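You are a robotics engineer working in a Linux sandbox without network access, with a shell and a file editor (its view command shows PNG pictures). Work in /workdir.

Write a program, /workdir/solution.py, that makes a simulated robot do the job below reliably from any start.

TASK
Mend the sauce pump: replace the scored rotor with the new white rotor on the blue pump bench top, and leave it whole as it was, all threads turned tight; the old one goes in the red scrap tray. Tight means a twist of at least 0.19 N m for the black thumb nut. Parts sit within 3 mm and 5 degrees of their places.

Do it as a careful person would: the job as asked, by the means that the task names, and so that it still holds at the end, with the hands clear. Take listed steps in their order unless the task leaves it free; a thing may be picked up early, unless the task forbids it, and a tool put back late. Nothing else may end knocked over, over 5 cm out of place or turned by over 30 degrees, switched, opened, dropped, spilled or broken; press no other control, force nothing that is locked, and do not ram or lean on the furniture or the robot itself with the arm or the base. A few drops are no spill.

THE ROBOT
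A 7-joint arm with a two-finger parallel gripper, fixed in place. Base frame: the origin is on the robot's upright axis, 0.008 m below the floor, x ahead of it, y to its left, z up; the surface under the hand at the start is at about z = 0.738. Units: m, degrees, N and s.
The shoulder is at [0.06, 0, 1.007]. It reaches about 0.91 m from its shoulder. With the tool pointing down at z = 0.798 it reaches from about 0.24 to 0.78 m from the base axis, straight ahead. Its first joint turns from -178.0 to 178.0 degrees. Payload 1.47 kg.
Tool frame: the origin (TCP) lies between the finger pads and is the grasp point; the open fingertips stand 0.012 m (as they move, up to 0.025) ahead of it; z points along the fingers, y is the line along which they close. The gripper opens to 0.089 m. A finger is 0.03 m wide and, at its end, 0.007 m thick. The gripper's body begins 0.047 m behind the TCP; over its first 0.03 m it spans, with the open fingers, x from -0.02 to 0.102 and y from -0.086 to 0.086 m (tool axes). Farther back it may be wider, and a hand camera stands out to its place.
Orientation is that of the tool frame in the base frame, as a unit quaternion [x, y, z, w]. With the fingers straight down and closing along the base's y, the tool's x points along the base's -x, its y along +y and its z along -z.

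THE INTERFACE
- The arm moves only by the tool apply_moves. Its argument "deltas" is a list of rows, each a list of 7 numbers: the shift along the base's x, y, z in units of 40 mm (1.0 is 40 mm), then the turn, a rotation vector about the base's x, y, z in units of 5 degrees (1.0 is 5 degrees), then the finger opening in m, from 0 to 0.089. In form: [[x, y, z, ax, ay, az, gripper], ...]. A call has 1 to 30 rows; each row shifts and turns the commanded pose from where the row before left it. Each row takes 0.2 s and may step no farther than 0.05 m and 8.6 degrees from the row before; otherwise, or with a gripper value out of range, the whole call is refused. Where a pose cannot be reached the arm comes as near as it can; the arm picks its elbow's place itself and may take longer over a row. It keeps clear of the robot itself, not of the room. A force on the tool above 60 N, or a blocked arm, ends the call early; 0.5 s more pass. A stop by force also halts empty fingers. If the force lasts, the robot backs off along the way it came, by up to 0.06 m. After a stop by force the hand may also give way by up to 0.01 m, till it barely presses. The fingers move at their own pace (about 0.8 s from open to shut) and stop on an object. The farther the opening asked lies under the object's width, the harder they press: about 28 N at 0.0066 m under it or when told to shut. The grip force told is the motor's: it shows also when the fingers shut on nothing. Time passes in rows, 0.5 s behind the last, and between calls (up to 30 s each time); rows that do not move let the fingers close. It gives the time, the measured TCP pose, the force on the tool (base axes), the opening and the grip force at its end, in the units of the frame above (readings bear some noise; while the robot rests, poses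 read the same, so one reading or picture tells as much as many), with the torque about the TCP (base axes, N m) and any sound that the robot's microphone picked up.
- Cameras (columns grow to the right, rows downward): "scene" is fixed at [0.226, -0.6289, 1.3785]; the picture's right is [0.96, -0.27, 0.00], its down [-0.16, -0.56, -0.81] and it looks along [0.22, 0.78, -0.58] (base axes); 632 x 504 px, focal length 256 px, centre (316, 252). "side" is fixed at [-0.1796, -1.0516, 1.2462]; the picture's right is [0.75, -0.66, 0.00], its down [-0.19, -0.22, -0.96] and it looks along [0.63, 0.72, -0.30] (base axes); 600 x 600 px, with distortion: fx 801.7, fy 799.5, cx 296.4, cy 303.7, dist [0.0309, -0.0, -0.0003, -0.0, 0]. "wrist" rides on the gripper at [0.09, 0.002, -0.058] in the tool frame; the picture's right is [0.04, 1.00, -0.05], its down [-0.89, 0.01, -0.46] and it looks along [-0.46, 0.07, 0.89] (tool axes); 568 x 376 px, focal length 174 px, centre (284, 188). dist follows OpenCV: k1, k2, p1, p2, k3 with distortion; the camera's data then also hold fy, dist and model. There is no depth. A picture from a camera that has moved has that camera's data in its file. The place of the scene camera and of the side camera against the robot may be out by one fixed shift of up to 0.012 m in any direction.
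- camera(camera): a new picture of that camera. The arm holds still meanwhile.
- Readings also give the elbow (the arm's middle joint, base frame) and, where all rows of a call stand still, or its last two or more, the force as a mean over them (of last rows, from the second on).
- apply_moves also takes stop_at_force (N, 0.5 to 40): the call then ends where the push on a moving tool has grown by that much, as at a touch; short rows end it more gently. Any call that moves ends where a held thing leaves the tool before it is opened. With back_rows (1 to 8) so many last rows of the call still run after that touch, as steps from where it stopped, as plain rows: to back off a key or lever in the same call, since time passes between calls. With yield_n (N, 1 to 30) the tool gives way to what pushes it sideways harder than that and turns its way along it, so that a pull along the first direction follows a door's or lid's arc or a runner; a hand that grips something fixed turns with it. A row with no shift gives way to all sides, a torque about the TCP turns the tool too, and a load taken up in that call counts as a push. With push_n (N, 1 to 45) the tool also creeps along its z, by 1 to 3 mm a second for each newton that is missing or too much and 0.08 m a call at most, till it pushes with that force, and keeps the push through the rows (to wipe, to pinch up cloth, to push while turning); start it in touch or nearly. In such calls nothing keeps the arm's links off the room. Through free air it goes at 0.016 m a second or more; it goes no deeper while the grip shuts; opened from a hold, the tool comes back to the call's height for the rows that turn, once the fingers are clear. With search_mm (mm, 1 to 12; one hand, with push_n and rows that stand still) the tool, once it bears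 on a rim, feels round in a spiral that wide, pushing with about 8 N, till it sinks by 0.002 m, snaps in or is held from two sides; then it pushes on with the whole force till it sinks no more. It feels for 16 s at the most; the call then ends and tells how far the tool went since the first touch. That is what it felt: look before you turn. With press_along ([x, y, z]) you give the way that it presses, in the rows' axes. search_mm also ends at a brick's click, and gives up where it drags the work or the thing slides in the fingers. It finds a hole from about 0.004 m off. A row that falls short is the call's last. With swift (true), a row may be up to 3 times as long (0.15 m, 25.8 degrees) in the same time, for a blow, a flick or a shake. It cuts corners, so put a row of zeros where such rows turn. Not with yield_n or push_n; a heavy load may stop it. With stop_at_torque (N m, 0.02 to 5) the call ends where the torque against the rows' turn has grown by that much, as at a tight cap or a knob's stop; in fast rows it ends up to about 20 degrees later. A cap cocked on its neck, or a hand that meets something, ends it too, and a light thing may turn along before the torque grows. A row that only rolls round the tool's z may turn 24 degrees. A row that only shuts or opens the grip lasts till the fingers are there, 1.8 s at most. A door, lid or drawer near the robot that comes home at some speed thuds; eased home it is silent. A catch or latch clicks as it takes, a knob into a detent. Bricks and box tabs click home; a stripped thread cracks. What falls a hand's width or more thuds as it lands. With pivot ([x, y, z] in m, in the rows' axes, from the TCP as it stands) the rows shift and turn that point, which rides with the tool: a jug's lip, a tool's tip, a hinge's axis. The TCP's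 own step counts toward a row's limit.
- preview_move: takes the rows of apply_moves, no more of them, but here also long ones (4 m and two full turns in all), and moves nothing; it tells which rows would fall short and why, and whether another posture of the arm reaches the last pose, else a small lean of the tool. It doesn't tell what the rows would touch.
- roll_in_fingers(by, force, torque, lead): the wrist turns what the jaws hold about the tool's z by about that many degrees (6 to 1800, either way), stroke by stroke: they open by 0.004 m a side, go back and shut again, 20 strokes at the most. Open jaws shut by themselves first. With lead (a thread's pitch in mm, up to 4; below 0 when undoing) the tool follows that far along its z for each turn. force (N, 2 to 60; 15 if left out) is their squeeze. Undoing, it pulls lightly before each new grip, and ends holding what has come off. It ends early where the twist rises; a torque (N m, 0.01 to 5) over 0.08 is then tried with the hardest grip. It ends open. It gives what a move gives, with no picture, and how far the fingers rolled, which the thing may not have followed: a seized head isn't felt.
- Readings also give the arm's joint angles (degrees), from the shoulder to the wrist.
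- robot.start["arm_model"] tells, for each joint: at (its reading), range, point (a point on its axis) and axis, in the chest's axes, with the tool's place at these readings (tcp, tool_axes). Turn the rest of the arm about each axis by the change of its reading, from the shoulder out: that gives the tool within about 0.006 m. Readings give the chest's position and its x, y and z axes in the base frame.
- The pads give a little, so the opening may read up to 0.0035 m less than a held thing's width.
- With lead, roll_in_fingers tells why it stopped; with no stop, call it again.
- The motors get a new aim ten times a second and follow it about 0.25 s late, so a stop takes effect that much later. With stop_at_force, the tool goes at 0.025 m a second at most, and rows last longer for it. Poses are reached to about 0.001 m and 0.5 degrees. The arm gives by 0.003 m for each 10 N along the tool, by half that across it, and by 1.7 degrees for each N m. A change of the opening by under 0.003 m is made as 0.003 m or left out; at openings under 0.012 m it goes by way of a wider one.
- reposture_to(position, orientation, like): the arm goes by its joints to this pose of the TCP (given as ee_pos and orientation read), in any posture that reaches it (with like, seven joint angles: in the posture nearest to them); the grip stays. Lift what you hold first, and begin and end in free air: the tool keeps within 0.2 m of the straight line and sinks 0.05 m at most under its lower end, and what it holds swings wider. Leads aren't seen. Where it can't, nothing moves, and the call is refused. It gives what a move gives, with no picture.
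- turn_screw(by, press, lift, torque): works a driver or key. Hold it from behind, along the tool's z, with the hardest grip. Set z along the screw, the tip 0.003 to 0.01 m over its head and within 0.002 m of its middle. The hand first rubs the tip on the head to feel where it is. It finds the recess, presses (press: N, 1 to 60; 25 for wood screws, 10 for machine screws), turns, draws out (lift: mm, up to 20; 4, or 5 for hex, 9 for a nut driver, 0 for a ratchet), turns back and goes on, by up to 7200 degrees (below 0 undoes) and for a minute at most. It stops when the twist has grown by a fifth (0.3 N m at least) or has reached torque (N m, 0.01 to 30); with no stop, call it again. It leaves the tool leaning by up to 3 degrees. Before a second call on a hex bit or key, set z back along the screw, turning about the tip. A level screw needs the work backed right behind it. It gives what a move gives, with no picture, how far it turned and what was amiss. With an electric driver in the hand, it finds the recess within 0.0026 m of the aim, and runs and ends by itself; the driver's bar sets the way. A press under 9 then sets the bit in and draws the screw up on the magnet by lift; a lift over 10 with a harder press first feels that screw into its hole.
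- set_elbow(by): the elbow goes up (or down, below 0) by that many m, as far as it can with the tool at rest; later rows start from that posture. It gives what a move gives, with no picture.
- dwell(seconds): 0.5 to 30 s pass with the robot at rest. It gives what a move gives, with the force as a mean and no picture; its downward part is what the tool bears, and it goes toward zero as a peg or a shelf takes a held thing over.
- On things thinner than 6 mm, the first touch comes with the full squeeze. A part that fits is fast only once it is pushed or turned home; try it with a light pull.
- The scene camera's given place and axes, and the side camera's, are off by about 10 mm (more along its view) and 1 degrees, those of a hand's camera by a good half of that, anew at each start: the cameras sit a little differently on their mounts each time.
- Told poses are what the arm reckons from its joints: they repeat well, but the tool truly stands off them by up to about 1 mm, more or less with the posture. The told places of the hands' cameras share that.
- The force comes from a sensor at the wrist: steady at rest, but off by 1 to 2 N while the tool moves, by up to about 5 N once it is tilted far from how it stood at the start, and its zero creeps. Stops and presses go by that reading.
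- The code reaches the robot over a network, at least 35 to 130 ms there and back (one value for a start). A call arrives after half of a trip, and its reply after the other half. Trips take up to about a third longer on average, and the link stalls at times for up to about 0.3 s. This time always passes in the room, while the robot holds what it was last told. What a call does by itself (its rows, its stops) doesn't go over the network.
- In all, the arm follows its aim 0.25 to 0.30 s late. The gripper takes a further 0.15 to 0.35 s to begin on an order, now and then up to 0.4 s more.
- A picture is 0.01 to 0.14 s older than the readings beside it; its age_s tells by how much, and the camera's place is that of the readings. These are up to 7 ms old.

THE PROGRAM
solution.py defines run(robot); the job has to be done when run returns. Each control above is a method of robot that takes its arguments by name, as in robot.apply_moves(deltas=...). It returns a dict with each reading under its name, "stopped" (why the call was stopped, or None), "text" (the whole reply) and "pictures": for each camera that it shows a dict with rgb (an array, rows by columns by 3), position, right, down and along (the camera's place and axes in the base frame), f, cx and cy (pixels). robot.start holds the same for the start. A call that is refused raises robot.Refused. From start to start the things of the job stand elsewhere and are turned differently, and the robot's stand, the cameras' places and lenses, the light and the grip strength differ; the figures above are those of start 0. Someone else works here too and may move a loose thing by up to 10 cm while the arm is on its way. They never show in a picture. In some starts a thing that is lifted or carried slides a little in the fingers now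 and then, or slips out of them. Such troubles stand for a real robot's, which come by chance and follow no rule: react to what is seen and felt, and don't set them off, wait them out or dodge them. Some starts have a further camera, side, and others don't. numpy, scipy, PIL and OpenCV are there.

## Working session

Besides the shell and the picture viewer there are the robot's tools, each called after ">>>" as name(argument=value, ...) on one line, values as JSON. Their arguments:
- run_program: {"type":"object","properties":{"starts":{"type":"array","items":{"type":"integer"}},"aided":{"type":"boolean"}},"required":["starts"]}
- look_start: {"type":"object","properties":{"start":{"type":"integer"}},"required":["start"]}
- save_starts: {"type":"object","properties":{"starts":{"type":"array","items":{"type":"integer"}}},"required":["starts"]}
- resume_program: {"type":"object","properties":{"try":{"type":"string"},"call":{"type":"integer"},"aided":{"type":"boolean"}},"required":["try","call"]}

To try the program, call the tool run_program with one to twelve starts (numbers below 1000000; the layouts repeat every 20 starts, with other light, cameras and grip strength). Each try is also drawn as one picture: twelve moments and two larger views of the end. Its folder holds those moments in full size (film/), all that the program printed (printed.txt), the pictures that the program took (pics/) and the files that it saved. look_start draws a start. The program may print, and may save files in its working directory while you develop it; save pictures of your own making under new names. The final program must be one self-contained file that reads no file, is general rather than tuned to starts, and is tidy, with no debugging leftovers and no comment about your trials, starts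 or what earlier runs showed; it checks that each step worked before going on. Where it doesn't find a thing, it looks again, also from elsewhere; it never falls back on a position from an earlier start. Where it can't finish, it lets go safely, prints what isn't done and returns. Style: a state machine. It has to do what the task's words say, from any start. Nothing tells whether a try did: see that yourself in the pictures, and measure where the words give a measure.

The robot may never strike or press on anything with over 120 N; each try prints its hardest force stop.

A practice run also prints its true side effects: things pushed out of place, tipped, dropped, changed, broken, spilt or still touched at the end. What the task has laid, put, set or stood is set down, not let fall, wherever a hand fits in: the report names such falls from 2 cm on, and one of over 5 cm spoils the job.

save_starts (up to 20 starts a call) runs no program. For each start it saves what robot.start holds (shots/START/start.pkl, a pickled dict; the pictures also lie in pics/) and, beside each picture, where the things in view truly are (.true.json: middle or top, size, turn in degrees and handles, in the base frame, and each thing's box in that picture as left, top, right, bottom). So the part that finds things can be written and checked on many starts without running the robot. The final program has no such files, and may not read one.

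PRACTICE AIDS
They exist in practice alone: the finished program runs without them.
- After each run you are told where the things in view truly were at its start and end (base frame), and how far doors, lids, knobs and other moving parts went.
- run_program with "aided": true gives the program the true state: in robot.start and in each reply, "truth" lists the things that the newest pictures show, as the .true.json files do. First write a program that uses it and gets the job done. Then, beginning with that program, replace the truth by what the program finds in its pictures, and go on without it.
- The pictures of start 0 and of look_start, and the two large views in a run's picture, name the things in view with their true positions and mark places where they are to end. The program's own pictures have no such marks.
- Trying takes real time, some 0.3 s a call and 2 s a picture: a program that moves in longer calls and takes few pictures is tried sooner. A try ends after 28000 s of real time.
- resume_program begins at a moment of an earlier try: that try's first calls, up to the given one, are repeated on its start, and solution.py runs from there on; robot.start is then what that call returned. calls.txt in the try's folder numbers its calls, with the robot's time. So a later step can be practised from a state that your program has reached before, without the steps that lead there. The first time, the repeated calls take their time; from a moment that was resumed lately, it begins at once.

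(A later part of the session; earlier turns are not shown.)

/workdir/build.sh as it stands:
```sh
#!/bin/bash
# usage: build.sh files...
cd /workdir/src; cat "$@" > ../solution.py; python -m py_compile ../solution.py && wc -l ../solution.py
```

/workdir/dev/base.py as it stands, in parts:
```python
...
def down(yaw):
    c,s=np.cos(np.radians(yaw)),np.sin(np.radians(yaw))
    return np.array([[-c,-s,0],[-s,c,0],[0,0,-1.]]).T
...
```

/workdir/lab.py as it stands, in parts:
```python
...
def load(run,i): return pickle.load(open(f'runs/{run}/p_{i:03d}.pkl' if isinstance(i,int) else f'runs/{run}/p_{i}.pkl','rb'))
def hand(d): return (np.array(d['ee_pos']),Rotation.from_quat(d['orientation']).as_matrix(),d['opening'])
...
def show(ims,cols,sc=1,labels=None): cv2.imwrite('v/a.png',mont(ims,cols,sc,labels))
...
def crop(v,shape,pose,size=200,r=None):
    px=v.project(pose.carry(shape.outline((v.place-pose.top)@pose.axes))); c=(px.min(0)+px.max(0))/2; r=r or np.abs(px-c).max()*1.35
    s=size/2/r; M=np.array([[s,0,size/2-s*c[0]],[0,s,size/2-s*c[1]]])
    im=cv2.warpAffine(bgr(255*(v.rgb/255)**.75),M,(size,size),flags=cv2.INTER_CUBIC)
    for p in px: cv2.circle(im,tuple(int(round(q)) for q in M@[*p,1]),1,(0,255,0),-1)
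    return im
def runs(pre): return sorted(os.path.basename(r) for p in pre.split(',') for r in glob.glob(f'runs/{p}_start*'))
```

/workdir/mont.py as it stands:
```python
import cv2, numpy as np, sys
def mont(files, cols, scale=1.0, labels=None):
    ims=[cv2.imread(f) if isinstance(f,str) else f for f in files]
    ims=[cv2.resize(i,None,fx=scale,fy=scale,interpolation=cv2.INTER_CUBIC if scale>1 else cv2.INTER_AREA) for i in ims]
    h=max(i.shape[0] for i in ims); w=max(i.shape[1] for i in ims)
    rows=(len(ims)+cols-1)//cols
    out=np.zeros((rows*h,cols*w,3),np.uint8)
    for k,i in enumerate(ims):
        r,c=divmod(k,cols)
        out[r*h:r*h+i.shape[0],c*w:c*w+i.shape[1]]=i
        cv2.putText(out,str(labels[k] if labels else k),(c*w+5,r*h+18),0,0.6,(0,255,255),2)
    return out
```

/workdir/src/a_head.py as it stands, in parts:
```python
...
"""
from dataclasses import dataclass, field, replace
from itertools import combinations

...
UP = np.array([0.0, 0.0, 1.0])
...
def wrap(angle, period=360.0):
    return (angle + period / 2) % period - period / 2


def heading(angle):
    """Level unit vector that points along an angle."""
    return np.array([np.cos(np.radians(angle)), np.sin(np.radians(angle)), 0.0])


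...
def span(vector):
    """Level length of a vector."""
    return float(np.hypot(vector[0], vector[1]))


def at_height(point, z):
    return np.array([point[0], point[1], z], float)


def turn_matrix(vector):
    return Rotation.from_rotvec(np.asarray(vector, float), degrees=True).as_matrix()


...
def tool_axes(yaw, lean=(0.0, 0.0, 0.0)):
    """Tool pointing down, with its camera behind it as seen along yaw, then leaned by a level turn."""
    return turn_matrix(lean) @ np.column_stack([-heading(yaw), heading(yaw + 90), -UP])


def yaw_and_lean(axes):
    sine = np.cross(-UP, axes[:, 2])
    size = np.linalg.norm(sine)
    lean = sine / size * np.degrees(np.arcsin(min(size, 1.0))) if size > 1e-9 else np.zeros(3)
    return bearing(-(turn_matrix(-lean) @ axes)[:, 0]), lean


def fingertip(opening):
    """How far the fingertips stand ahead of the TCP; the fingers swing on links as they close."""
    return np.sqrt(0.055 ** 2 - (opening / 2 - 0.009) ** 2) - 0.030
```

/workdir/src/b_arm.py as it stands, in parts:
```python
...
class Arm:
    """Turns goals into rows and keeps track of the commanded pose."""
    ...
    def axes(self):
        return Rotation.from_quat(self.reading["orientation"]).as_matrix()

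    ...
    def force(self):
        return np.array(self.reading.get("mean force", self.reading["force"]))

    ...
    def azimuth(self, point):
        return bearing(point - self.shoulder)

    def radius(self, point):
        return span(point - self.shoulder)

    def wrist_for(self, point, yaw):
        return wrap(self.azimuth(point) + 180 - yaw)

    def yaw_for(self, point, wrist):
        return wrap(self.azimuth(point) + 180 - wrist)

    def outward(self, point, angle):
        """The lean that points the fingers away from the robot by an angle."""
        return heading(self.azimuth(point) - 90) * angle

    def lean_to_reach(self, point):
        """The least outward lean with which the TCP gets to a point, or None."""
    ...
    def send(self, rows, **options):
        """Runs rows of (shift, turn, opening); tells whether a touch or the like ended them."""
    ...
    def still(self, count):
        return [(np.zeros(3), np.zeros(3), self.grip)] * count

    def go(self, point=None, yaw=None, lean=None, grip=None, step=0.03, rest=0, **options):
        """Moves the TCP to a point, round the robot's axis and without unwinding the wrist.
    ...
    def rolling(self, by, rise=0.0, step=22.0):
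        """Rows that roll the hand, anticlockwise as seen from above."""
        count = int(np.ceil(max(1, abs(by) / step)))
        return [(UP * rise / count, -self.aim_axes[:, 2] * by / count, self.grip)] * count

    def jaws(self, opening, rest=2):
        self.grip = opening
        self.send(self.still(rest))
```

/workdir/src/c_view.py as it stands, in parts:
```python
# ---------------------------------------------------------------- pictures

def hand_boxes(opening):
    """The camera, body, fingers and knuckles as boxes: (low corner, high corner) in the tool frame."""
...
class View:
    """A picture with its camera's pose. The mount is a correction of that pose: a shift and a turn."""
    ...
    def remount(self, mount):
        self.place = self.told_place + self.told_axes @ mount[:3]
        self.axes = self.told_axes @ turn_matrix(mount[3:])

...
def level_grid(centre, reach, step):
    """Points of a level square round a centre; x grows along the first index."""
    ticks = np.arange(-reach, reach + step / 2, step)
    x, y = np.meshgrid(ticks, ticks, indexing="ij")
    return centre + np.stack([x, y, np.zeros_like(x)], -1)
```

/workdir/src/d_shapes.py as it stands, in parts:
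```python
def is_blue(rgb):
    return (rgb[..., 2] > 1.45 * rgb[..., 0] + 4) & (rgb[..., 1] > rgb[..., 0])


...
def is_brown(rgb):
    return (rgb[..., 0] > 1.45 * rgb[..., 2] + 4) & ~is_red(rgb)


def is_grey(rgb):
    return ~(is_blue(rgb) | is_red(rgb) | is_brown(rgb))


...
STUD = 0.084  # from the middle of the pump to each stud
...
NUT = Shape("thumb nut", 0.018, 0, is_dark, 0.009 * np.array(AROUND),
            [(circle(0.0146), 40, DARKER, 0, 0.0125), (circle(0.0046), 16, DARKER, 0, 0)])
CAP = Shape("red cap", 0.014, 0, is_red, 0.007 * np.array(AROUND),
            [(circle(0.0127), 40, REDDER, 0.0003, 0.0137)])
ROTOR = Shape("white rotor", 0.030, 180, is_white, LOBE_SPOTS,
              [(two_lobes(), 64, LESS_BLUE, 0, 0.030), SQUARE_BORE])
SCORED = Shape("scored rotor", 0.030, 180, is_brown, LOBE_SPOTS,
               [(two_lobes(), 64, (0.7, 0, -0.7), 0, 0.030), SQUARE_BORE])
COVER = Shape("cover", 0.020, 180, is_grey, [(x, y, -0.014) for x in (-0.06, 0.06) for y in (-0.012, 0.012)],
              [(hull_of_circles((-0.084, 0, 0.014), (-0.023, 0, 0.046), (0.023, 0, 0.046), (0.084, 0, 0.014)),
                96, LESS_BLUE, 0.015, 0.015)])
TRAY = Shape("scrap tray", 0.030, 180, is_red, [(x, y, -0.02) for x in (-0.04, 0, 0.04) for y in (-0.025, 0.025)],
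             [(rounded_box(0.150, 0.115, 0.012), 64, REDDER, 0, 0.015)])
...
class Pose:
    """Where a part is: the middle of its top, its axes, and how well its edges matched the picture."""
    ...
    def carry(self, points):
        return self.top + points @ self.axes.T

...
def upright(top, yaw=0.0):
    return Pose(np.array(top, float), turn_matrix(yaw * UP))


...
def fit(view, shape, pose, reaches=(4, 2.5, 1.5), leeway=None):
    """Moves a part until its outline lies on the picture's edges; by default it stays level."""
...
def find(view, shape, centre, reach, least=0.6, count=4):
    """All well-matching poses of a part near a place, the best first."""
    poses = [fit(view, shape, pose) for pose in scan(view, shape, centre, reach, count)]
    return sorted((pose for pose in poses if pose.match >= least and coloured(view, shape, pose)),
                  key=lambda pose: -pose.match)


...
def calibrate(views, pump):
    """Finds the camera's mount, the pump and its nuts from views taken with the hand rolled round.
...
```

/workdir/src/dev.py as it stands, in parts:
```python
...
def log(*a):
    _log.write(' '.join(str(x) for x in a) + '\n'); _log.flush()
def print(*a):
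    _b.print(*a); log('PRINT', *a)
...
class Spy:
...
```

```bash
cd /workdir && sed -i 's/circle(0.0146)/circle(0.01435)/; s/circle(0.0046)/circle(0.0048)/' src/d_shapes.py && cat > src/e_bench.py <<'EOF'
# ---------------------------------------------------------------- the bench

@dataclass(eq=False)
class Part:
    """A loose part: how it is gripped, where it belongs and where it was last seen."""
    shape: Shape
    width: float  # what the opening reads when it is held
    room: float  # the opening that leaves it free, in the pump
    above: float  # height of the TCP over its top when it is held
    seat: Pose = None
    pose: Pose = None
    seated: bool = True


def part_of(shape, seat=None, seated=True):
    grips = {NUT: (0.0293, 0.044, 0.0095), CAP: (0.0256, 0.042, 0.0130), COVER: (0.0348, 0.054, 0.0125),
             ROTOR: (0.0289, 0.039, 0.0100), SCORED: (0.0289, 0.039, 0.0100)}
    return Part(shape, *grips[shape], seat, seat if seated else None, seated)


class BenchMap:
    """Where the bench top is bare, and how high things stand on it."""

    STEP, REACH = 0.005, 0.6

    def __init__(self, pump, views):
        self.pump = pump
        self.grid = level_grid(pump.top, self.REACH, self.STEP)
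        blue = grey = np.zeros(self.grid.shape[:2], bool)
        for view in views:
            colours, shown = view.colours(self.grid)
            blue, grey = blue | (is_blue(colours) & shown), grey | (is_grey(colours) & shown)
        x, y = np.abs(np.moveaxis(((self.grid - pump.top) @ pump.axes)[..., :2], -1, 0))
        self.bare = ndimage.binary_opening(blue, iterations=2) & ~((x < 0.10) & (y < 0.08))
        tall = ndimage.binary_opening(grey & ~blue & ~((x < 0.11) & (y < 0.09)), iterations=8)
        self.fixed = np.select([(x < 0.10) & (y < np.minimum(0.047, 0.075 - 0.55 * x)), (x < 0.018) & (y < 0.074),
                                (x < 0.075) & (y < 0.055), (x < 0.09) & (y < 0.065), tall],
                               [0.123, 0.100, 0.060, 0.012, 0.270], 0.0)

    def cells(self, points):
        index = np.rint((points[..., :2] - self.grid[0, 0, :2]) / self.STEP).astype(int)
        return tuple(np.moveaxis(np.clip(index, 0, len(self.grid) - 1), -1, 0))

    def heights(self, things):
        """The heights over the bench with some things, given as (shape, pose), standing on it."""
        heights = self.fixed.copy()
        for shape, pose in things:
            mask = np.zeros(heights.shape, np.uint8)
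            rows, columns = self.cells(pose.carry(shape.points))
            cv2.fillConvexPoly(mask, cv2.convexHull(np.column_stack([columns, rows]).astype(np.int32)), 1)
            heights = np.maximum(heights, mask * (pose.top[2] - self.pump.top[2]))
        return heights

    def crowding(self, things):
        """A function that tells how much the hand in a pose would hit, or come close to, anything."""
        heights = self.heights(things)
        layers = [(ndimage.maximum_filter(heights, size), weight) for size, weight in ((1, 100), (3, 10), (7, 1))]

        def cost(position, axes, opening):
            soles = np.array([[x, y, high[2]] for low, high in hand_boxes(opening)
                              for x in np.linspace(low[0], high[0], 5) for y in np.linspace(low[1], high[1], 4)])
            points = position + soles @ axes.T
            room = points[:, 2] - self.pump.top[2]
            return sum(weight * (layer[self.cells(points)] > np.maximum(room - 0.003, 0)).sum()
                       for layer, weight in layers)

        return cost

    def free_spots(self, shape, yaw, things, near):
        """Places on the bare bench that leave room all round a part, the nearest to a point first."""
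        gaps = np.minimum(ndimage.distance_transform_edt(self.bare),
                          ndimage.distance_transform_edt(self.heights(things) == 0)) * self.STEP
        spots = self.grid[::2, ::2].reshape(-1, 3)
        outline = shape.points[::4] @ turn_matrix(yaw * UP).T
        gap = gaps[self.cells(spots[:, None] + outline)].min(1)
        cost = np.linalg.norm(spots - at_height(near, self.pump.top[2]), axis=1) + 8 * np.maximum(0.06 - gap, 0)
        return spots[np.argsort(cost)][(gap > 0.025)[np.argsort(cost)]]


EOF
cat > src/f_job.py <<'EOF'
# ---------------------------------------------------------------- the job

BENCH_GUESS = 0.735
SHAFT = 0.023  # from the middle of the pump to each shaft
ROTOR_TOP, CAP_TOP, COVER_TOP, NUT_TOP, STUD_TOP = 0.096, 0.111, 0.1165, 0.1195, 0.111  # over the bench
CARRY = 0.185  # height of the TCP over the bench at which a held part clears the pump
PITCH = 0.00125
STROKE = 120  # the wrist rolls between plus and minus this


class Trouble(Exception):
    """A step did not work; it may be tried again."""


class State(Enum):
    FIND_PUMP = "find the pump"
    MEASURE = "measure the pump and the bench"
    UNSCREW = "take the thumb nuts off"
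    LIFT_COVER = "take the cover off"
    INSPECT = "tell which rotor is scored"
    PULL_CAPS = "pull the red caps off"
    LIFT_MATE = "lift the sound rotor out of the way"
    SCRAP_OLD = "put the scored rotor in the scrap tray"
    FIT_NEW = "fit the new rotor"
    FIT_MATE = "put the sound rotor back"
    FIT_CAPS = "press the red caps on"
    FIT_COVER = "put the cover back"
    SCREW_ON = "screw the thumb nuts tight"
    CHECK = "check the finished job"
    DONE = "done"


class Hand:
    """Looking, picking up and setting down."""

    def __init__(self, robot):
        self.robot, self.arm = robot, Arm(robot)
        self.mount = np.zeros(6)
        self.bench, self.map, self.tray = BENCH_GUESS, None, None
        self.parts = []
        self.held, self.hold = None, None  # the part in the fingers, and its pose in the tool frame

    def look(self):
        picture = self.robot.camera(camera="wrist")["pictures"]["wrist"]
        return View(picture, self.mount, (self.arm.position, self.arm.axes, self.arm.opening))

    def level(self, point, height):
        return at_height(point, self.bench + height)

    def others(self, part):
        things = [(other.shape, other.pose) for other in self.parts
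                  if other is not part and not other.seated and other.pose is not None]
        return things + ([(TRAY, self.tray)] if self.tray else [])

    def rise(self, height=CARRY):
        if self.arm.aim[2] < self.bench + height - 0.002:
            self.arm.go(self.level(self.arm.aim, height))
            self.check_hold()

    def travel(self, point, yaw, height=CARRY, **options):
        """Goes over everything to a place above a point."""
        self.rise(min(height, CARRY))
        self.arm.go(self.level(point, height), yaw, **options)
        self.check_hold()

    def easier(self, point, yaw):
        """Of a yaw and its opposite, the one that winds the wrist less."""
        return min((yaw, yaw + 180), key=lambda option: abs(self.arm.wrist_for(point, option)))

    def look_down(self, point, height, wrist=0):
        """Looks at a point from above, with the camera at a height over the bench."""
        yaw = self.arm.yaw_for(point, wrist)
        place = self.level(point, height - 0.06) + 0.04 * heading(yaw)
        excess = self.arm.radius(place) - 0.66
        if excess > 0:
            place -= excess * heading(self.arm.azimuth(place))
        self.rise()
        self.arm.go(place, yaw, grip=self.arm.WIDE, rest=2)
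        return self.look()

    # -- holding

    def check_hold(self):
        """Raises if the part that should be in the fingers is not."""
        part = self.held
        if part and ("left the tool" in str(self.arm.reading["stopped"]) or self.arm.opening < part.width - 0.012):
            part.pose = upright(self.level(self.held_pose().top, part.shape.height), self.held_pose().yaw)
            self.held = None
            raise Trouble(f"the {part.shape.name} slipped out of the fingers")

    def held_pose(self):
        return Pose(self.arm.position + self.arm.axes @ self.hold.top, self.arm.axes @ self.hold.axes)

    def take_hold(self, part, pose):
        self.held = part
        self.hold = Pose(self.arm.axes.T @ (pose.top - self.arm.position), self.arm.axes.T @ pose.axes)

    def close_on(self, part, pose):
        self.arm.jaws(0.0)
        if abs(self.arm.opening - part.width) > 0.003:
            width = self.arm.opening
            self.arm.jaws(part.room)
            raise Trouble(f"the fingers closed on {width * 1000:.0f} mm instead of the {part.shape.name}")
        self.take_hold(part, pose)
        self.hold.top[1] = 0.0
        if part.shape.symmetry:
            self.hold.axes = tool_axes(0).T @ turn_matrix(UP * 180 * round((pose.yaw - self.arm.yaw) / 180))

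    def release(self, opening):
        self.held = None
        self.arm.jaws(opening)

    def see_hold(self):
        """Measures how the part lies in the fingers."""
        view, expected = self.look(), self.held_pose()
        seen = fit(view, self.held.shape, expected, leeway=(6, 6, 0, 0, 0, 2 if self.held.shape.symmetry else 0))
        log("HOLD", self.held.shape.name, (self.arm.axes.T @ (seen.top - expected.top) * 1000).round(2), round(wrap(seen.yaw - expected.yaw), 2), round(seen.match, 2))
        if seen.match > 0.5:
            self.take_hold(self.held, seen)

    def tool_for(self, pose):
        """Position and yaw of the upright tool at which the held part is in a pose."""
        yaw = yaw_and_lean(pose.axes @ self.hold.axes.T)[0]
        return pose.top - tool_axes(yaw) @ self.hold.top, yaw

    def lower(self, z, force=3.0, step=0.002):
        """Goes straight down to a height, or until it touches; tells whether it touched."""
        touched = self.arm.shift((z - self.arm.aim[2]) * UP, step=step, stop_at_force=force)
        self.check_hold()
        return touched

    def set_down(self, pose, opening):
        """Stands the held part on a level surface, in a pose."""
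        part = self.held
        position, yaw = self.tool_for(pose)
        self.travel(position, yaw)
        self.arm.go(position + 0.022 * UP, step=0.02, rest=2)
        self.check_hold()
        self.see_hold()
        if not self.lower(position[2] - 0.008):
            raise Trouble(f"the {part.shape.name} found nothing to stand on")
        part.pose = upright(at_height(self.held_pose().top, pose.top[2]), self.held_pose().yaw)
        self.release(opening)
        self.rise()

    def park(self, near):
        """Stands the held part on a free piece of the bench."""
        part = self.held
        turned = self.held_pose().yaw - self.arm.yaw
        crowding = self.map.crowding(self.others(part))
        options = []
        for yaw in self.map.pump.yaw + np.arange(0, 360, 90):
            spots = [spot for spot in self.map.free_spots(part.shape, yaw + turned, self.others(part), near)
                     if 0.33 < self.arm.radius(spot) < 0.66][:12]
            for spot in spots:
                cost = (crowding(spot + (part.shape.height + part.above) * UP, tool_axes(yaw), part.room + 0.012) / 200
                        + span(spot - near) + abs(wrap(yaw - self.arm.yaw)) / 3000
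                        + max(abs(self.arm.wrist_for(spot, yaw)) - 125, 0) / 100)
                options.append((cost, len(options), spot, yaw))
        if not options:
            raise Trouble(f"there is no room on the bench for the {part.shape.name}")
        _, _, spot, yaw = min(options)
        self.set_down(upright(spot + part.shape.height * UP, yaw + turned), part.room)

    # -- picking up from the bench

    def spot(self, view, part, centre, reach):
        """Looks for a part on the bench in a view, leaving aside its twins; updates its pose."""
        twins = [other.pose.top for other in self.parts
                 if other is not part and other.shape is part.shape and not other.seated and other.pose]
        poses = [pose for pose in find(view, part.shape, self.level(centre, part.shape.height), reach)
                 if all(span(pose.top - twin) > 0.015 for twin in twins)
                 and self.map.fixed[self.map.cells(pose.top)] < 0.05]
        if not poses:
            return False
        pose = poses[0]
        if part.pose is not None:
            pose = upright(pose.top, part.pose.yaw + (wrap(pose.yaw - part.pose.yaw, 180) if part.shape.symmetry else 0))
        part.pose = pose
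        return True

    def locate(self, part):
        """Finds a part on the bench: where it was last, else from higher up and from other places."""
        if part.pose is not None:
            for height, reach, wrist in ((0.25, 0.13, 0), (0.34, 0.25, 70), (0.34, 0.25, -70)):
                if self.spot(self.look_down(part.pose.top, height, wrist), part, part.pose.top, reach):
                    return
        for along in (0.2, 0.4, -0.2, -0.4, 0.0):
            centre = self.map.pump.carry(np.array([along, -0.08, 0]))
            if self.spot(self.look_down(centre, 0.38), part, centre, 0.3):
                return
        raise Trouble(f"the {part.shape.name} is nowhere to be seen")

    def best_yaw(self, part, position, opening):
        crowding = self.map.crowding(self.others(part))
        yaws = part.pose.yaw + np.arange(0, 360, part.shape.symmetry or 15)
        return min(yaws, key=lambda yaw: crowding(position, tool_axes(yaw), opening)
                   + abs(wrap(yaw - part.pose.yaw, 180)) / 10 + (abs(self.arm.wrist_for(position, yaw)) / 100) ** 4)

    def pick_up(self, part):
        """Takes a part from the bench, making sure at each stage that it still is where it was seen."""
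        opening = part.room + 0.012
        self.locate(part)
        for _ in range(6):
            position = part.pose.top + part.above * UP
            angle = self.arm.lean_to_reach(position + 0.01 * UP)
            if angle is None:
                raise Trouble(f"the {part.shape.name} is out of reach")
            yaw, lean = self.best_yaw(part, position, opening), self.arm.outward(position, angle)
            self.travel(position, yaw, grip=opening)
            self.arm.go(position + 0.055 * UP, yaw, rest=2)
            if self.spot(self.look(), part, position, 0.02):
                position = part.pose.top + part.above * UP + 0.0005 * angle * UP
                yaw = part.pose.yaw + 180 * round(wrap(yaw - part.pose.yaw) / 180) if part.shape.symmetry else yaw
                self.arm.go(position + 0.03 * UP, yaw, lean)
                touched = self.arm.shift(position - self.arm.aim, step=0.005, rest=2, stop_at_force=5)
                seen = fit(self.look(), part.shape, part.pose)
                log("PICK", part.shape.name, ((seen.top - part.pose.top) * 1000).round(2), round(seen.match, 2), touched, angle)
                if not touched and seen.match > 0.5 and span(seen.top - part.pose.top) < 0.002:
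                    self.close_on(part, seen)
                    if not angle:
                        self.rise()
                        return
                    self.draw_near(part)
            self.rise()
            self.locate(part)
        raise Trouble(f"the {part.shape.name} could not be picked up")

    def draw_near(self, part):
        """Brings a part that is held with a leaning hand to where the upright hand can take it."""
        spots = [spot for spot in self.map.free_spots(part.shape, part.pose.yaw, self.others(part), part.pose.top)
                 if 0.33 < self.arm.radius(spot) < 0.68]
        if not spots:
            raise Trouble(f"there is no room on the bench for the {part.shape.name}")
        by = at_height(spots[0] - part.pose.top, 0)
        for shift in (0.05 * UP, by, -0.035 * UP):
            self.arm.shift(shift, step=0.02)
            self.check_hold()
        self.lower(self.arm.aim[2] - 0.025)
        part.pose = upright(part.pose.top + by, part.pose.yaw)
        self.release(part.room + 0.012)


class Job(Hand):
    """The state machine: each state does its step, checks it and names the next state."""

    def __init__(self, robot):
        super().__init__(robot)
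        self.pump, self.views = None, []
        self.nuts, self.caps = [], []
        self.cover = self.old = self.mate = self.new = None

    def on_pump(self, along, height, turned=0.0):
        return upright(self.pump.carry(np.array([along, 0, height])), self.pump.yaw + turned)

    # -- finding and measuring

    def find_pump(self):
        arm = self.arm
        scene = View(self.robot.camera(camera="scene")["pictures"]["scene"])
        grid = level_grid(at_height(arm.shoulder, self.bench), 0.75, 0.01)
        colours, shown = scene.colours(grid)
        blue = is_blue(colours) & shown & (np.linalg.norm((grid - arm.shoulder)[..., :2], axis=-1) < 0.75)
        middle = arm.azimuth(grid[blue].mean(0)) if blue.sum() > 50 else arm.azimuth(arm.position)
        arm.go(at_height(arm.aim, self.bench + 0.36), grip=arm.WIDE)
        for turned in (0, -25, 25, -55, 55):
            place = self.level(arm.shoulder + 0.5 * heading(np.clip(middle + turned, -130, 130)), 0.36)
            arm.go(place, arm.yaw_for(place, 0), arm.outward(place, 25), step=0.04, rest=1)
            view = self.look()
            self.views = [view]
            pump = find_pump(view, self.level(view.place, NUT_TOP), 0.5)
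            if pump and arm.radius(pump.top) < 0.75:
                self.bench = np.clip(pump.top[2] - NUT_TOP, BENCH_GUESS - 0.015, BENCH_GUESS + 0.015)
                view = self.look_down(pump.top, 0.33)
                self.views.append(view)
                self.pump = find_pump(view, pump.top, 0.14)
                if self.pump:
                    return State.MEASURE
        raise Trouble("the pump is nowhere to be seen")

    def measure(self):
        arm, pump = self.arm, self.pump
        if wrap(pump.yaw - arm.azimuth(pump.top)) > 0:
            pump = upright(pump.top, pump.yaw + 180)
        views = self.views[1:]
        for turned, along, height in ((0, STUD, 0.19), (0, 0, 0.20), (0, -STUD, 0.19), (-90, 0, 0.20),
                                      (180, -STUD, 0.19), (180, 0, 0.20), (180, STUD, 0.19)):
            self.travel(pump.carry(np.array([along, 0, 0])), pump.yaw + turned, height, rest=2)
            views.append(self.look())
        found = calibrate(views, pump)
        if not found:
            raise Trouble("the thumb nuts could not be measured")
        mount, middle, nuts = found
        self.travel(middle.top, self.easier(middle.top, middle.yaw), 0.19, grip=0.0)
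        expected = middle.top[2] - NUT_TOP + COVER_TOP + fingertip(0)
        arm.go(at_height(middle.top, expected + 0.025), rest=2)
        if not self.lower(expected - 0.025, force=2.5):
            raise Trouble("the fingers did not find the cover")
        arm.shift(0.003 * UP, rest=2)
        self.lower(arm.aim[2] - 0.006, force=2.0, step=0.0006)
        self.bench = arm.position[2] - fingertip(0) - COVER_TOP
        self.rise()
        error = self.bench + NUT_TOP - min(nut.top[2] for nut in nuts)
        log("MEASURE", self.bench, error, [nut.top for nut in nuts], middle.yaw)
        self.nut_tops = [nut.top[2] + error for nut in nuts]
        self.mount = mount + np.pad(error * UP @ views[0].told_axes, (0, 3))
        self.pump = upright(self.level(middle.top, 0), middle.yaw)
        self.nuts = [part_of(NUT, self.on_pump(side * STUD, NUT_TOP)) for side in (-1, 1)]
        self.caps = [part_of(CAP, self.on_pump(side * SHAFT, CAP_TOP)) for side in (-1, 1)]
        self.cover = part_of(COVER, self.on_pump(0, COVER_TOP))
        self.new = part_of(ROTOR, seated=False)
        self.parts = self.nuts + self.caps + [self.cover, self.new]
        views += self.views[:1] + [self.look_down(self.pump.carry(np.array([along, -0.06, 0])), 0.38) for along in (-0.2, 0.2)]
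        for view in views:
            view.remount(self.mount)
        self.map = BenchMap(self.pump, views)
        log("MOUNT", self.mount.tolist()); _pickle.dump(self.map, open("map.pkl", "wb")) if 0 else np.savez("map.npz", bare=self.map.bare, fixed=self.map.fixed)
        for view in views[:-4:-1]:
            self.tray = self.tray or next(iter(find(view, TRAY, self.level(self.pump.top, TRAY.height), 0.5)), None)
            if self.new.pose is None:
                self.spot(view, self.new, self.pump.top, 0.55)
        log("SEEN", self.tray, self.new.pose)
        return State.UNSCREW

    # -- taking apart

    def grip_in_pump(self, part, yaw=None):
        position = part.pose.top + part.above * UP
        self.travel(position, self.easier(position, part.pose.yaw) if yaw is None else yaw, grip=part.room)
        self.arm.go(position + 0.022 * UP, rest=1)
        if self.arm.shift(position - self.arm.aim, step=0.005, stop_at_force=6):
            raise Trouble(f"the fingers met something on the way to the {part.shape.name}")
        self.close_on(part, part.pose)

    def draw_out(self, part, height, force):
        """Lifts the held part off its seat, with no more than some force."""
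        if self.arm.shift(height * UP, step=0.004, stop_at_force=force):
            self.check_hold()
            self.release(part.room)
            raise Trouble(f"the {part.shape.name} does not come off")
        self.check_hold()
        part.seated = False
        self.rise()

    def unscrew(self):
        arm = self.arm
        nut = next((nut for nut in self.nuts if nut.seated), None)
        if nut is None:
            return State.LIFT_COVER
        position = nut.seat.top + (nut.above + 0.001) * UP
        self.travel(position, arm.yaw_for(position, STROKE), grip=nut.room)
        arm.go(position + 0.035 * UP, rest=2)
        seen = fit(self.look(), NUT, upright(nut.seat.top + 0.001 * UP), leeway=(0, 0, 4, 0, 0, 0))
        log("NUT", (seen.top - nut.seat.top) * 1000, seen.match, self.nut_tops)
        nut.pose = seen
        self.grip_in_pump(nut, arm.yaw)
        for _ in range(16):
            turn = arm.wrist + STROKE
            rest = arm.force[2]
            arm.send(arm.rolling(turn, PITCH * turn / 360) + arm.rolling(0, 0.002) + arm.still(3))
            self.check_hold()
            position = at_height(nut.seat.top, arm.aim[2] - 0.002)
            if arm.force[2] > rest - 2.5 and not arm.shift(0.008 * UP, step=0.002, stop_at_force=4):
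                nut.seated = False
                self.rise()
                self.park(self.pump.top)
                return State.UNSCREW
            arm.go(position)
            self.held = None
            arm.grip = nut.room - 0.004
            arm.send(arm.still(1) + arm.rolling(arm.wrist - STROKE))
            arm.go(position)
            self.close_on(nut, upright(position - nut.above * UP))
        raise Trouble("a thumb nut does not come off its stud")

    def lift_cover(self):
        self.grip_in_pump(self.cover)
        self.draw_out(self.cover, 0.022, 14)
        self.park(self.pump.top)
        return State.INSPECT

    def inspect(self):
        """The scored rotor is the brown one; its lobes show beside its cap."""
        lobes = np.array([(x, y, 0) for x in (-0.029, -0.022, 0.022, 0.029) for y in (-0.006, 0, 0.006)])
        shares = {}
        for turned in (0, 180):
            self.travel(self.pump.top - 0.06 * heading(self.pump.yaw + turned + 180), self.pump.yaw + turned, 0.19,
                        grip=self.arm.WIDE, rest=2)
            view = self.look()
            for side in (-1, 1):
                seen = fit(view, CAP, self.on_pump(side * SHAFT, CAP_TOP))
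                log("CAP", side, ((seen.top - self.on_pump(side * SHAFT, CAP_TOP).top) @ self.pump.axes * 1000).round(2), seen.match)
                for angle in range(0, 180, 15):
                    colours, shown = view.colours(self.on_pump(side * SHAFT, ROTOR_TOP, angle).carry(lobes)[None])
                    shares[side, angle] = shares.get((side, angle), 0) + (is_brown(colours) & shown).mean() / 2
        (side, angle), share = max(shares.items(), key=lambda item: item[1])
        log("INSPECT", side, angle, share, {k: round(v, 2) for k, v in shares.items() if v > 0.3})
        if share < 0.4:
            raise Trouble("neither rotor looks scored")
        angle = 90 * round(angle / 90)
        self.old = part_of(SCORED, self.on_pump(side * SHAFT, ROTOR_TOP, angle))
        self.mate = part_of(ROTOR, self.on_pump(-side * SHAFT, ROTOR_TOP, angle + 90))
        self.new.seat = self.old.seat
        self.parts += [self.old, self.mate]
        self.across = angle == 90
        return State.PULL_CAPS

    def pull_caps(self):
        cap = next((cap for cap in self.caps if cap.seated), None)
        if cap is None:
            return State.LIFT_MATE if self.across else State.SCRAP_OLD
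        self.grip_in_pump(cap)
        self.draw_out(cap, 0.025, 40)
        self.park(self.pump.top)
        return State.PULL_CAPS

    def lift_mate(self):
        self.grip_in_pump(self.mate)
        self.draw_out(self.mate, 0.04, 12)
        self.park(self.pump.top)
        return State.SCRAP_OLD

    def find_tray(self):
        centres = ([self.tray.top] * 2 if self.tray else []) + [self.pump.carry(np.array([x, -0.06, 0])) for x in (0.2, -0.2)]
        for centre, wrist in zip(centres, (0, 70, 0, 0)):
            trays = find(self.look_down(centre, 0.32, wrist), TRAY, self.level(centre, TRAY.height), 0.3)
            if trays:
                self.tray = trays[0]
                return
        raise Trouble("the scrap tray is nowhere to be seen")

    def scrap_old(self):
        old = self.old
        self.find_tray()
        if old.seated:
            self.grip_in_pump(old)
            self.draw_out(old, 0.04, 12)
        else:
            self.pick_up(old)
        crowding = self.map.crowding([thing for thing in self.others(old) if thing[0] is not TRAY])
        options = []
        for turned in range(0, 360, 90):
            for x, y in ((0, 0), (0.02, 0), (-0.02, 0), (0.02, 0.01), (0.02, -0.01), (-0.02, 0.01), (-0.02, -0.01)):
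                pose = upright(self.tray.carry(np.array([x, y * (turned % 180 == 0), 0.004])), self.tray.yaw + turned)
                position, yaw = self.tool_for(pose)
                options.append((crowding(position, tool_axes(yaw), old.room) + 100 * np.hypot(x, y) + turned % 180 / 30
                                + 2000 * max(self.arm.radius(position) - 0.70, 0)
                                + (abs(self.arm.wrist_for(position, yaw)) / 100) ** 4, len(options), pose))
        self.set_down(min(options)[2], old.room)
        return State.FIT_NEW

    # -- putting together

    def bring(self, part, height, turned=None):
        """Holds a part at a height straight over its seat; gives the TCP's place once it is seated."""
        if self.held is not part:
            self.pick_up(part)
        pose = part.seat
        if turned is not None:
            pose = upright(pose.top, turned + self.held_pose().yaw - self.arm.yaw)
        position, yaw = self.tool_for(pose)
        self.travel(position, yaw)
        self.arm.go(position + (height + 0.012) * UP, rest=2)
        self.check_hold()
        self.see_hold()
        position, yaw = self.tool_for(pose)
        self.arm.go(position + height * UP, yaw, rest=2)
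        self.arm.go(position + height * UP, yaw, rest=1)
        self.check_hold()
        return position

    def insert(self, part, position, short):
        """Lowers the held part onto its seat, feeling for the way in if it stops too high."""
        self.lower(position[2] - 0.004, force=4.0, step=0.003)
        for _ in range(2):
            log("INSERT", part.shape.name, ((self.arm.position - position) * 1000).round(2))
            if self.arm.position[2] < position[2] + short:
                return
            self.arm.send(self.arm.still(3), push_n=8, search_mm=3)
            self.check_hold()
        log("INSERT", part.shape.name, ((self.arm.position - position) * 1000).round(2))
        if self.arm.position[2] > position[2] + short:
            raise Trouble(f"the {part.shape.name} does not go onto its seat")

    def leave_seated(self, part):
        self.release(part.room)
        part.seated, part.pose = True, part.seat
        self.rise()

    def fit_rotor(self, rotor):
        self.pick_up(rotor)
        position = self.bring(rotor, 0.048, self.easier(rotor.seat.top, rotor.seat.yaw))
        self.insert(rotor, position, 0.003)
        self.leave_seated(rotor)

    def fit_new(self):
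        self.fit_rotor(self.new)
        return State.FIT_CAPS if self.mate.seated else State.FIT_MATE

    def fit_mate(self):
        self.fit_rotor(self.mate)
        return State.FIT_CAPS

    def fit_caps(self):
        arm = self.arm
        cap = next((cap for cap in self.caps if not cap.seated), None)
        if cap is None:
            return State.FIT_COVER
        yaw = self.easier(cap.seat.top, cap.seat.yaw)
        position = self.bring(cap, 0.018, yaw)
        arm.heard = ""
        self.insert(cap, position, 0.004)
        self.release(cap.room)
        home = cap.seat.top + fingertip(0) * UP
        arm.go(home + 0.012 * UP)
        arm.jaws(0.0)
        self.lower(home[2] - 0.002)
        for push in (14, 24, 34, 45):
            if "snap" in arm.heard:
                break
            arm.send(arm.still(5), push_n=push)
        arm.go(home + 0.005 * UP, rest=2)
        self.lower(home[2] - 0.002, force=2.0, step=0.0006)
        log("CAPHOME", ((arm.position - home) * 1000).round(2), arm.heard)
        if "snap" not in arm.heard:
            raise Trouble("a red cap did not click home")
        cap.seated, cap.pose = True, cap.seat
        self.rise()
        return State.FIT_CAPS

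    def fit_cover(self):
        position = self.bring(self.cover, 0.022)
        self.insert(self.cover, position, 0.002)
        self.leave_seated(self.cover)
        return State.SCREW_ON

    def screw_on(self):
        arm = self.arm
        nut = next((nut for nut in self.nuts if not nut.seated), None)
        if nut is None:
            return State.CHECK
        position = self.bring(nut, 0.016, arm.yaw_for(nut.seat.top, -STROKE))
        self.lower(position[2] + 0.003)
        log("NUTON", ((arm.position - position) * 1000).round(2))
        for stroke in range(16):
            turn = arm.wrist - STROKE
            if stroke < 2:
                arm.send(arm.rolling(turn, step=12), push_n=4)
                self.check_hold()
                z = arm.position[2]
                if not arm.shift(0.004 * UP, step=0.001, stop_at_force=3):
                    self.lower(z - 0.002)
                    self.release(nut.room - 0.004)
                else:
                    arm.go(at_height(arm.aim, z))
                self.held = None
            elif arm.send(arm.rolling(turn, PITCH * turn / 360, step=15), stop_at_torque=0.15) \
                    and arm.position[2] < position[2] + 0.002:
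                break
            z = arm.position[2]
            self.held = None
            arm.grip = nut.room - 0.004
            arm.send(arm.still(1) + arm.rolling(arm.wrist + STROKE))
            arm.go(at_height(nut.seat.top, z))
            self.close_on(nut, upright(arm.position - nut.above * UP))
        else:
            raise Trouble("a thumb nut does not seat")
        log("SEAT", ((arm.position - position) * 1000).round(2))
        if arm.wrist > 50:
            self.held = None
            arm.grip = nut.room - 0.004
            arm.send(arm.still(1) + arm.rolling(arm.wrist))
            arm.go(position)
            self.close_on(nut, nut.seat)
        twists = []
        for _ in range(10):
            arm.send(arm.rolling(-6, step=3))
            twists.append(arm.reading["torque"][2])
        log("TWIST", twists)
        self.leave_seated(nut)
        return State.SCREW_ON

    def check(self):
        self.look_down(self.pump.top, 0.33)
        self.find_tray()
        return State.DONE

    def work(self):
        state, failures = State.FIND_PUMP, Counter()
        while state is not State.DONE:
            try:
                log("STATE", state.name)
                state = getattr(self, state.name.lower())()
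            except Trouble as trouble:
                print(f"Could not {state.value}: {trouble}.")
                self.look()
                self.robot.camera(camera="scene")
                return
        print("The pump is mended.")


def run(robot):
    Job(Spy(robot)).work()
EOF
python - <<'EOF'
s=open('/workdir/src/a_head.py').read()
s=s.replace("from dataclasses import dataclass, field, replace\n","from collections import Counter\nfrom dataclasses import dataclass, field, replace\nfrom enum import Enum\n")
open('/workdir/src/a_head.py','w').write(s)
EOF
cat > mk.sh <<'EOF'
#!/bin/bash
cd /workdir; ./build.sh a_head.py b_arm.py c_view.py d_shapes.py e_bench.py dev.py f_job.py; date
EOF
chmod +x mk.sh; ./mk.sh; python -m pyflakes solution.py 2>&1 | head
```

```text
1291 ../solution.py
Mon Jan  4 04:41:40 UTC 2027
python3.13: No module named pyflakes
```

>>> run_program(starts=[54], aided=true)

```text
start 54: the program ran to its end; ended at 344 s after 179 calls; force stops 0; side effects: none; picture: runs/017_start54/film.png
truly, at the start (base frame, m): white rotor middle [0.644, -0.312, 0.751], turned 51.0 degrees; pump cover middle [0.637, 0.03, 0.842], turned -83.0 degrees; black thumb nut middle [0.628, 0.114, 0.847], turned 128.0 degrees; black thumb nut middle [0.647, -0.053, 0.848], turned -39.0 degrees; scrap tray top [0.68, -0.176, 0.74], turned 20.0 degrees
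truly, at the end (base frame, m): white rotor middle [0.635, 0.053, 0.817], turned 7.0 degrees; white rotor middle [0.644, -0.312, 0.751], turned 51.0 degrees; pump cover middle [0.618, 0.241, 0.746], turned 6.0 degrees; red rotor cap middle [0.488, 0.159, 0.743], turned -84.0 degrees; red rotor cap middle [0.5, -0.153, 0.743], turned -88.0 degrees; black thumb nut middle [0.477, 0.06, 0.745], turned 93.0 degrees; black thumb nut middle [0.487, -0.05, 0.745], turned 64.0 degrees; scored rotor middle [0.64, 0.007, 0.817], turned -83.0 degrees; scrap tray top [0.68, -0.176, 0.74], turned 20.0 degrees; red scrap tray middle [0.68, -0.176, 0.751], turned 20.0 degrees
Could not pull the red caps off: the red cap slipped out of the fingers.
```

```bash
cd /workdir; grep -v -E "^#" runs/017_start54/log.txt | cut -c1-250; echo; sed -n '/STATE UNSCREW/,$p' runs/017_start54/log.txt | head -22 | cut -c1-200; echo ...; tail -14 runs/017_start54/log.txt | cut -c1-250
```

```text
STATE FIND_PUMP
STATE MEASURE
MEASURE 0.7358413601349979 -0.006496086262134271 [array([0.62768766, 0.11382472, 0.86183745]), array([ 0.64694154, -0.05306832,  0.86248865])] -83.41907783719316
MOUNT [0.0017189327052366061, -0.006531140531664826, 0.0036740485559378627, -0.13113275797143073, 0.6474390049777309, 0.16626791680741282]
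SEEN Pose(top=array([ 0.67963235, -0.17516421,  0.76584136]), axes=array([[ 0.93756422, -0.34781222,  0.        ],
       [ 0.34781222,  0.93756422,  0.        ],
       [ 0.        ,  0.        ,  1.        ]]), match=1.0) Pose(top=array([ 0.64424024, -0.31154162,  0.76584136]), axes=array([[ 0.6228365 , -0.78235202,  0.        ],
       [ 0.78235202,  0.6228365 ,  0.        ],
       [ 0.        ,  0.        ,  1.        ]]), match=0.7511161442651559)
STATE UNSCREW
NUT [0.         0.         0.02842801] 0.9675139267283625 [np.float64(0.855341360134998), np.float64(0.8559925618544677)]
HOLD thumb nut [ 1.26  0.16 -0.  ] 0.0 0.9
STATE UNSCREW
NUT [0.         0.         0.44407848] 0.8485791663464083 [np.float64(0.855341360134998), np.float64(0.8559925618544677)]
HOLD thumb nut [0.62 0.02 0.  ] 0.0 0.94
STATE UNSCREW
STATE LIFT_COVER
HOLD cover [-1.13  0.31 -0.  ] 0.07 0.32
STATE INSPECT
CAP -1 [0.11 0.43 0.  ] 0.675
CAP 1 [-0.1   0.06  0.  ] 0.7115696445041783
CAP -1 [0.56 0.13 0.  ] 0.7620821832977271
CAP 1 [-0.05 -0.19  0.  ] 0.9242601871417844
INSPECT 1 0 1.0 {(-1, 0): np.float64(0.5), (-1, 15): np.float64(0.5), (-1, 30): np.float64(0.33), (-1, 150): np.float64(0.33), (-1, 165): np.float64(0.5), (1, 0): np.float64(1.0), (1, 15): np.float64(1.0), (1, 30): np.float64(0.71), (1, 135): np.floa
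STATE PULL_CAPS
HOLD red cap [1.33 1.03 0.  ] 0.0 0.71
STATE PULL_CAPS
PRINT Could not pull the red caps off: the red cap slipped out of the fingers.

STATE UNSCREW
#32 t54 go<travel<unscrew<work [628.1 113.9 920.7] F [ 0.2 -0.2  0.5] Tz 0.0 op 43.5/0 yaw 71.1 lean 0.1 J3 -11 J7 117  
#33 t55 go<unscrew<work [627.7 113.3 900.6] F [ 0.3 -0.  -0. ] Tz 0.0 op 43.5/0 yaw 71.3 lean 0.1 J3 -10 J7 117  
#34 PIC 13 look<unscrew<work
NUT [0.         0.         0.02842801] 0.9675139267283625 [np.float64(0.855341360134998), np.float64(0.8559925618544677)]
#35 t56 go<rise<travel<grip_in_pump [627.3 113.8 920.8] F [ 0.  -0.1 -0.1] Tz 0.0 op 43.5/0 yaw 71.3 lean 0.1 J3 -10 J7 117  
#36 t57 go<travel<grip_in_pump<unscrew [627.5 113.6 921. ] F [ 0.  -0.1  0.1] Tz 0.0 op 43.5/0 yaw 71.3 lean 0.1 J3 -10 J7 117  
#37 t59 go<grip_in_pump<unscrew<work [627.4 114.1 886.5] F [ 0.2 -0.1  0.1] Tz 0.01 op 43.5/0 yaw 71.3 lean 0.1 J3 -10 J7 117  
#38 t60 shift<grip_in_pump<unscrew<work [627.6 114.  864.5] F [ 0.  -0.1  0.2] Tz 0.01 op 43.5/0 yaw 71.3 lean 0.2 J3 -10 J7 116 {'stop_at_force': 6} 
#39 t62 jaws<close_on<grip_in_pump<unscrew [627.8 113.9 864.8] F [ 0.3 -0.1  0.3] Tz 0.01 op 29.6/28 yaw 71.3 lean 0.1 J3 -10 J7 116  
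#40 t66 unscrew<work [627.9 113.8 865.6] F [ 0.6  0.2 -4.4] Tz 0.03 op 29.6/27 yaw -48.9 lean 0.2 J3 29 J7 -109  
#41 t67 go<unscrew<work [627.9 113.8 865.6] F [-2.1 -0.6 -1.5] Tz 0.01 op 29.9/28 yaw -49.0 lean 0.1 J3 29 J7 -109  
#42 t71 unscrew<work [628.1 113.5 865.9] F [ 0.3 -0.1  0.2] Tz 0.0 op 39.6/0 yaw 71.2 lean 0.1 J3 -12 J7 116  
#43 t72 go<unscrew<work [627.  114.2 865.7] F [0.  0.1 0.2] Tz -0.01 op 39.6/0 yaw 71.4 lean 0.2 J3 -12 J7 116  
#44 t73 jaws<close_on<unscrew<work [627.6 113.4 866.1] F [ 1.3 -0.2  0.3] Tz -0.02 op 29.6/28 yaw 71.4 lean 0.4 J3 -12 J7 116  
#45 t77 unscrew<work [627.5 114.2 866.9] F [ 1.4 -0.  -4.4] Tz 0.03 op 29.9/27 yaw -48.7 lean 0.2 J3 30 J7 -109  
#46 t78 go<unscrew<work [627.5 114.2 866.8] F [-0.9 -0.5 -1.2] Tz 0.02 op 29.9/28 yaw -48.7 lean 0.2 J3 30 J7 -109  
#47 t81 unscrew<work [628.3 114.3 866.7] F [0.1 0.4 0.5] Tz 0.01 op 39.6/0 yaw 71.3 lean 0.3 J3 -11 J7 116  
#48 t82 go<unscrew<work [628.  113.  866.3] F [0.1 0.  0.2] Tz 0.0 op 39.6/0 yaw 71.4 lean 0.2 J3 -11 J7 116  
#49 t84 jaws<close_on<unscrew<work [627.7 113.  866.4] F [-0.4  0.   0.5] Tz -0.01 op 29.6/28 yaw 71.4 lean 0.2 J3 -11 J7 116  
#50 t87 unscrew<work [627.4 114.1 867.4] F [ 4.1  1.9 -3.8] Tz -0.01 op 29.9/28 yaw -48.4 lean 0.3 J3 28 J7 -110  
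#51 t88 go<unscrew<work [627.4 114.1 867.4] F [ 1.5  0.4 -2.1] Tz 0.03 op 29.9/28 yaw -48.7 lean 0.2 J3 28 J7 -110  
...
#168 t329 jaws<release<set_down<park [487.8 159.8 763.2] F [0.4 0.1 0.6] Tz 0.0 op 42.3/0 yaw 96.6 lean 0.2 J3 36 J7 122  
#169 t331 go<rise<set_down<park [487.6 160.7 921.3] F [0.3 0.1 0.2] Tz 0.01 op 42.3/0 yaw 96.6 lean 0.1 J3 45 J7 104  
STATE PULL_CAPS
#170 t333 go<travel<grip_in_pump<pull_caps [639.5   7.9 920.3] F [0.3 0.1 0.4] Tz 0.0 op 42.3/0 yaw 96.6 lean 0.2 J3 36 J7 95  
#171 t335 go<grip_in_pump<pull_caps<work [639.7   7.5 882.1] F [ 0.5 -0.1  0.4] Tz 0.0 op 42.3/0 yaw 96.6 lean 0.3 J3 34 J7 96  
#172 t336 shift<grip_in_pump<pull_caps<work [639.7   7.1 860.3] F [0.6 0.1 0.5] Tz 0.0 op 42.3/0 yaw 96.6 lean 0.3 J3 34 J7 97 {'stop_at_force': 6} 
#173 t338 jaws<close_on<grip_in_pump<pull_caps [640.    7.1 860.5] F [1.1 0.1 0.4] Tz 0.0 op 25.7/28 yaw 96.6 lean 0.3 J3 34 J7 97  
#174 t340 shift<draw_out<pull_caps<work [639.6   7.4 885.6] F [0.4 0.2 0.2] Tz 0.0 op 25.7/28 yaw 96.6 lean 0.2 J3 35 J7 96 {'stop_at_force': 40} heard: pop
#175 t341 go<rise<draw_out<pull_caps [639.7   7.7 921.2] F [0.4 0.  0.1] Tz -0.01 op 25.7/28 yaw 96.6 lean 0.3 J3 35 J7 95  
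#176 t343 go<travel<set_down<park [ 517.1 -129.6  921.1] F [0.4 0.1 0.1] Tz 0.01 op 21.9/1 yaw 96.6 lean 0.3 J3 34 J7 70  
#177 t344 go<set_down<park<pull_caps [ 516.9 -129.6  916.4] F [0.6 0.  0.4] Tz 0.01 op 0.0/22 yaw 96.6 lean 0.1 J3 34 J7 70  heard: thud | stopped in row 1: the held thing left the tool; the commanded pose is now the measured one
PRINT Could not pull the red caps off: the red cap slipped out of the fingers.
#178 PIC 21 look<work
#179 PIC 22 work
```

```bash
cd /workdir && cat >> lab.py <<'EOF'
import re
def mount_of(r):
    t=open(f'runs/{r}/log.txt').read(); return np.array(eval(re.search(r'MOUNT (.*)',t).group(1)))
def bench_of(r):
    t=open(f'runs/{r}/log.txt').read(); return float(re.search(r'MEASURE (\S+) -?0',t).group(1))
def pics(r,where):
    out=[]
    for f in sorted(glob.glob(f'runs/{r}/p_*.pkl')):
        d=pickle.load(open(f,'rb'))
        if re.search(where,d['where']): d['n']=int(f[-7:-4]); out.append(d)
    return out
NAMES={'black thumb nut':NUT,'red rotor cap':CAP,'pump cover':COVER,'white rotor':ROTOR,'scored rotor':SCORED}
ABOVE={NUT:.0095,CAP:.013,COVER:.0125,ROTOR:.01,SCORED:.01}
def held_truth(d):
    p,R,_=hand(d); t=min([t for t in d['truth'] if t['name'] in NAMES],key=lambda t:np.linalg.norm(np.array(t['centre'])-p)); return t,NAMES[t['name']]
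EOF
cat > t6.py <<'EOF'
from lab import *
ims=[]
for r in runs(sys.argv[1]):
    m=mount_of(r)
    for d in pics(r,'see_hold'):
        v=view(d,m); p,R,w=hand(d); t,S=held_truth(d)
        e=upright(p+R@[0,0,ABOVE[S]],yaw_and_lean(R)[0]); q=fit(v,S,e,leeway=(6,6,0,0,0,2 if S.symmetry else 0))
        print(r,d['n'],t['name'],'true',((np.array(t['centre'])+[0,0,S.height/2]-e.top)@R*1e3).round(1),t['tilt'],'fit',((q.top-e.top)@R*1e3).round(2),round(q.match,2))
        im=crop(v,S,q,380); ims.append(im)
show(ims,4)
EOF
python t6.py 017; grep -B1 -A3 "HOLD" runs/017_start54/log.txt | cut -c1-150 | head -30
```

```text
017_start54 14 black thumb nut true [-0.2  0.1  0.2] 0 fit [1.76 0.2  0.  ] 0.88
017_start54 16 black thumb nut true [ 0.  -0.1 -1.9] 0 fit [-1.25  0.03  0.  ] 0.93
017_start54 17 pump cover true [-1.   0.4  5.6] 0 fit [-1.51  0.28 -0.  ] 0.32
017_start54 20 red rotor cap true [ 0.5  0.7 -0.3] 0 fit [1.57 1.12 0.  ] 0.68
#85 PIC 14 look<see_hold<set_down<park
HOLD thumb nut [ 1.26  0.16 -0.  ] 0.0 0.9
#86 t162 shift<lower<set_down<park [477.3  60.6 764.6] F [0.1 0.4 0.5] Tz 0.0 op 29.9/28 yaw -83.2 lean 0.3 J3 25 J7 -79 {'stop_at_force': 3.0} stoppe
#87 t164 jaws<release<set_down<park [477.3  60.7 764.6] F [0.1 0.3 0.4] Tz 0.0 op 44.0/0 yaw -83.2 lean 0.3 J3 25 J7 -79  
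#88 t165 go<rise<set_down<park [477.1  60.5 920.7] F [0.2 0.3 0.1] Tz 0.0 op 44.0/0 yaw -83.4 lean 0.2 J3 28 J7 -92  
--
#138 PIC 16 look<see_hold<set_down<park
HOLD thumb nut [0.62 0.02 0.  ] 0.0 0.94
#139 t271 shift<lower<set_down<park [487.6 -49.5 762.4] F [0.1 0.  0.7] Tz 0.0 op 29.9/28 yaw -83.4 lean 0.2 J3 46 J7 -81 {'stop_at_force': 3.0} stopp
#140 t272 jaws<release<set_down<park [487.6 -49.6 762.4] F [0.2 0.  0.4] Tz -0.01 op 43.5/0 yaw -83.4 lean 0.2 J3 46 J7 -81  
#141 t274 go<rise<set_down<park [487.1 -49.4 921.4] F [ 0.3 -0.2  0.2] Tz 0.0 op 43.5/0 yaw -83.2 lean 0.5 J3 58 J7 -111  
--
#150 PIC 17 look<see_hold<set_down<park
HOLD cover [-1.13  0.31 -0.  ] 0.07 0.32
#151 t297 shift<lower<set_down<park [617.6 240.7 774. ] F [ 0.3  0.  -4.1] Tz 0.01 op 34.8/28 yaw -173.7 lean 0.2 J3 44 J7 40 {'stop_at_force': 3.0} s
#152 t298 jaws<release<set_down<park [617.4 240.3 773.9] F [ 0.3  0.1 -0.7] Tz 0.0 op 53.6/0 yaw -173.7 lean 0.2 J3 44 J7 40  
#153 t300 go<rise<set_down<park [617.1 240.7 921.6] F [0.2 0.1 0.5] Tz 0.0 op 53.6/0 yaw -173.6 lean 0.2 J3 51 J7 35  
--
#166 PIC 20 look<see_hold<set_down<park
HOLD red cap [1.33 1.03 0.  ] 0.0 0.71
#167 t328 shift<lower<set_down<park [487.9 159.9 763.3] F [0.2 0.1 1.3] Tz 0.0 op 25.7/28 yaw 96.6 lean 0.2 J3 36 J7 122 {'stop_at_force': 3.0} stoppe
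#168 t329 jaws<release<set_down<park [487.8 159.8 763.2] F [0.4 0.1 0.6] Tz 0.0 op 42.3/0 yaw 96.6 lean 0.2 J3 36 J7 122  
#169 t331 go<rise<set_down<park [487.6 160.7 921.3] F [0.3 0.1 0.2] Tz 0.01 op 42.3/0 yaw 96.6 lean 0.1 J3 45 J7 104  
```

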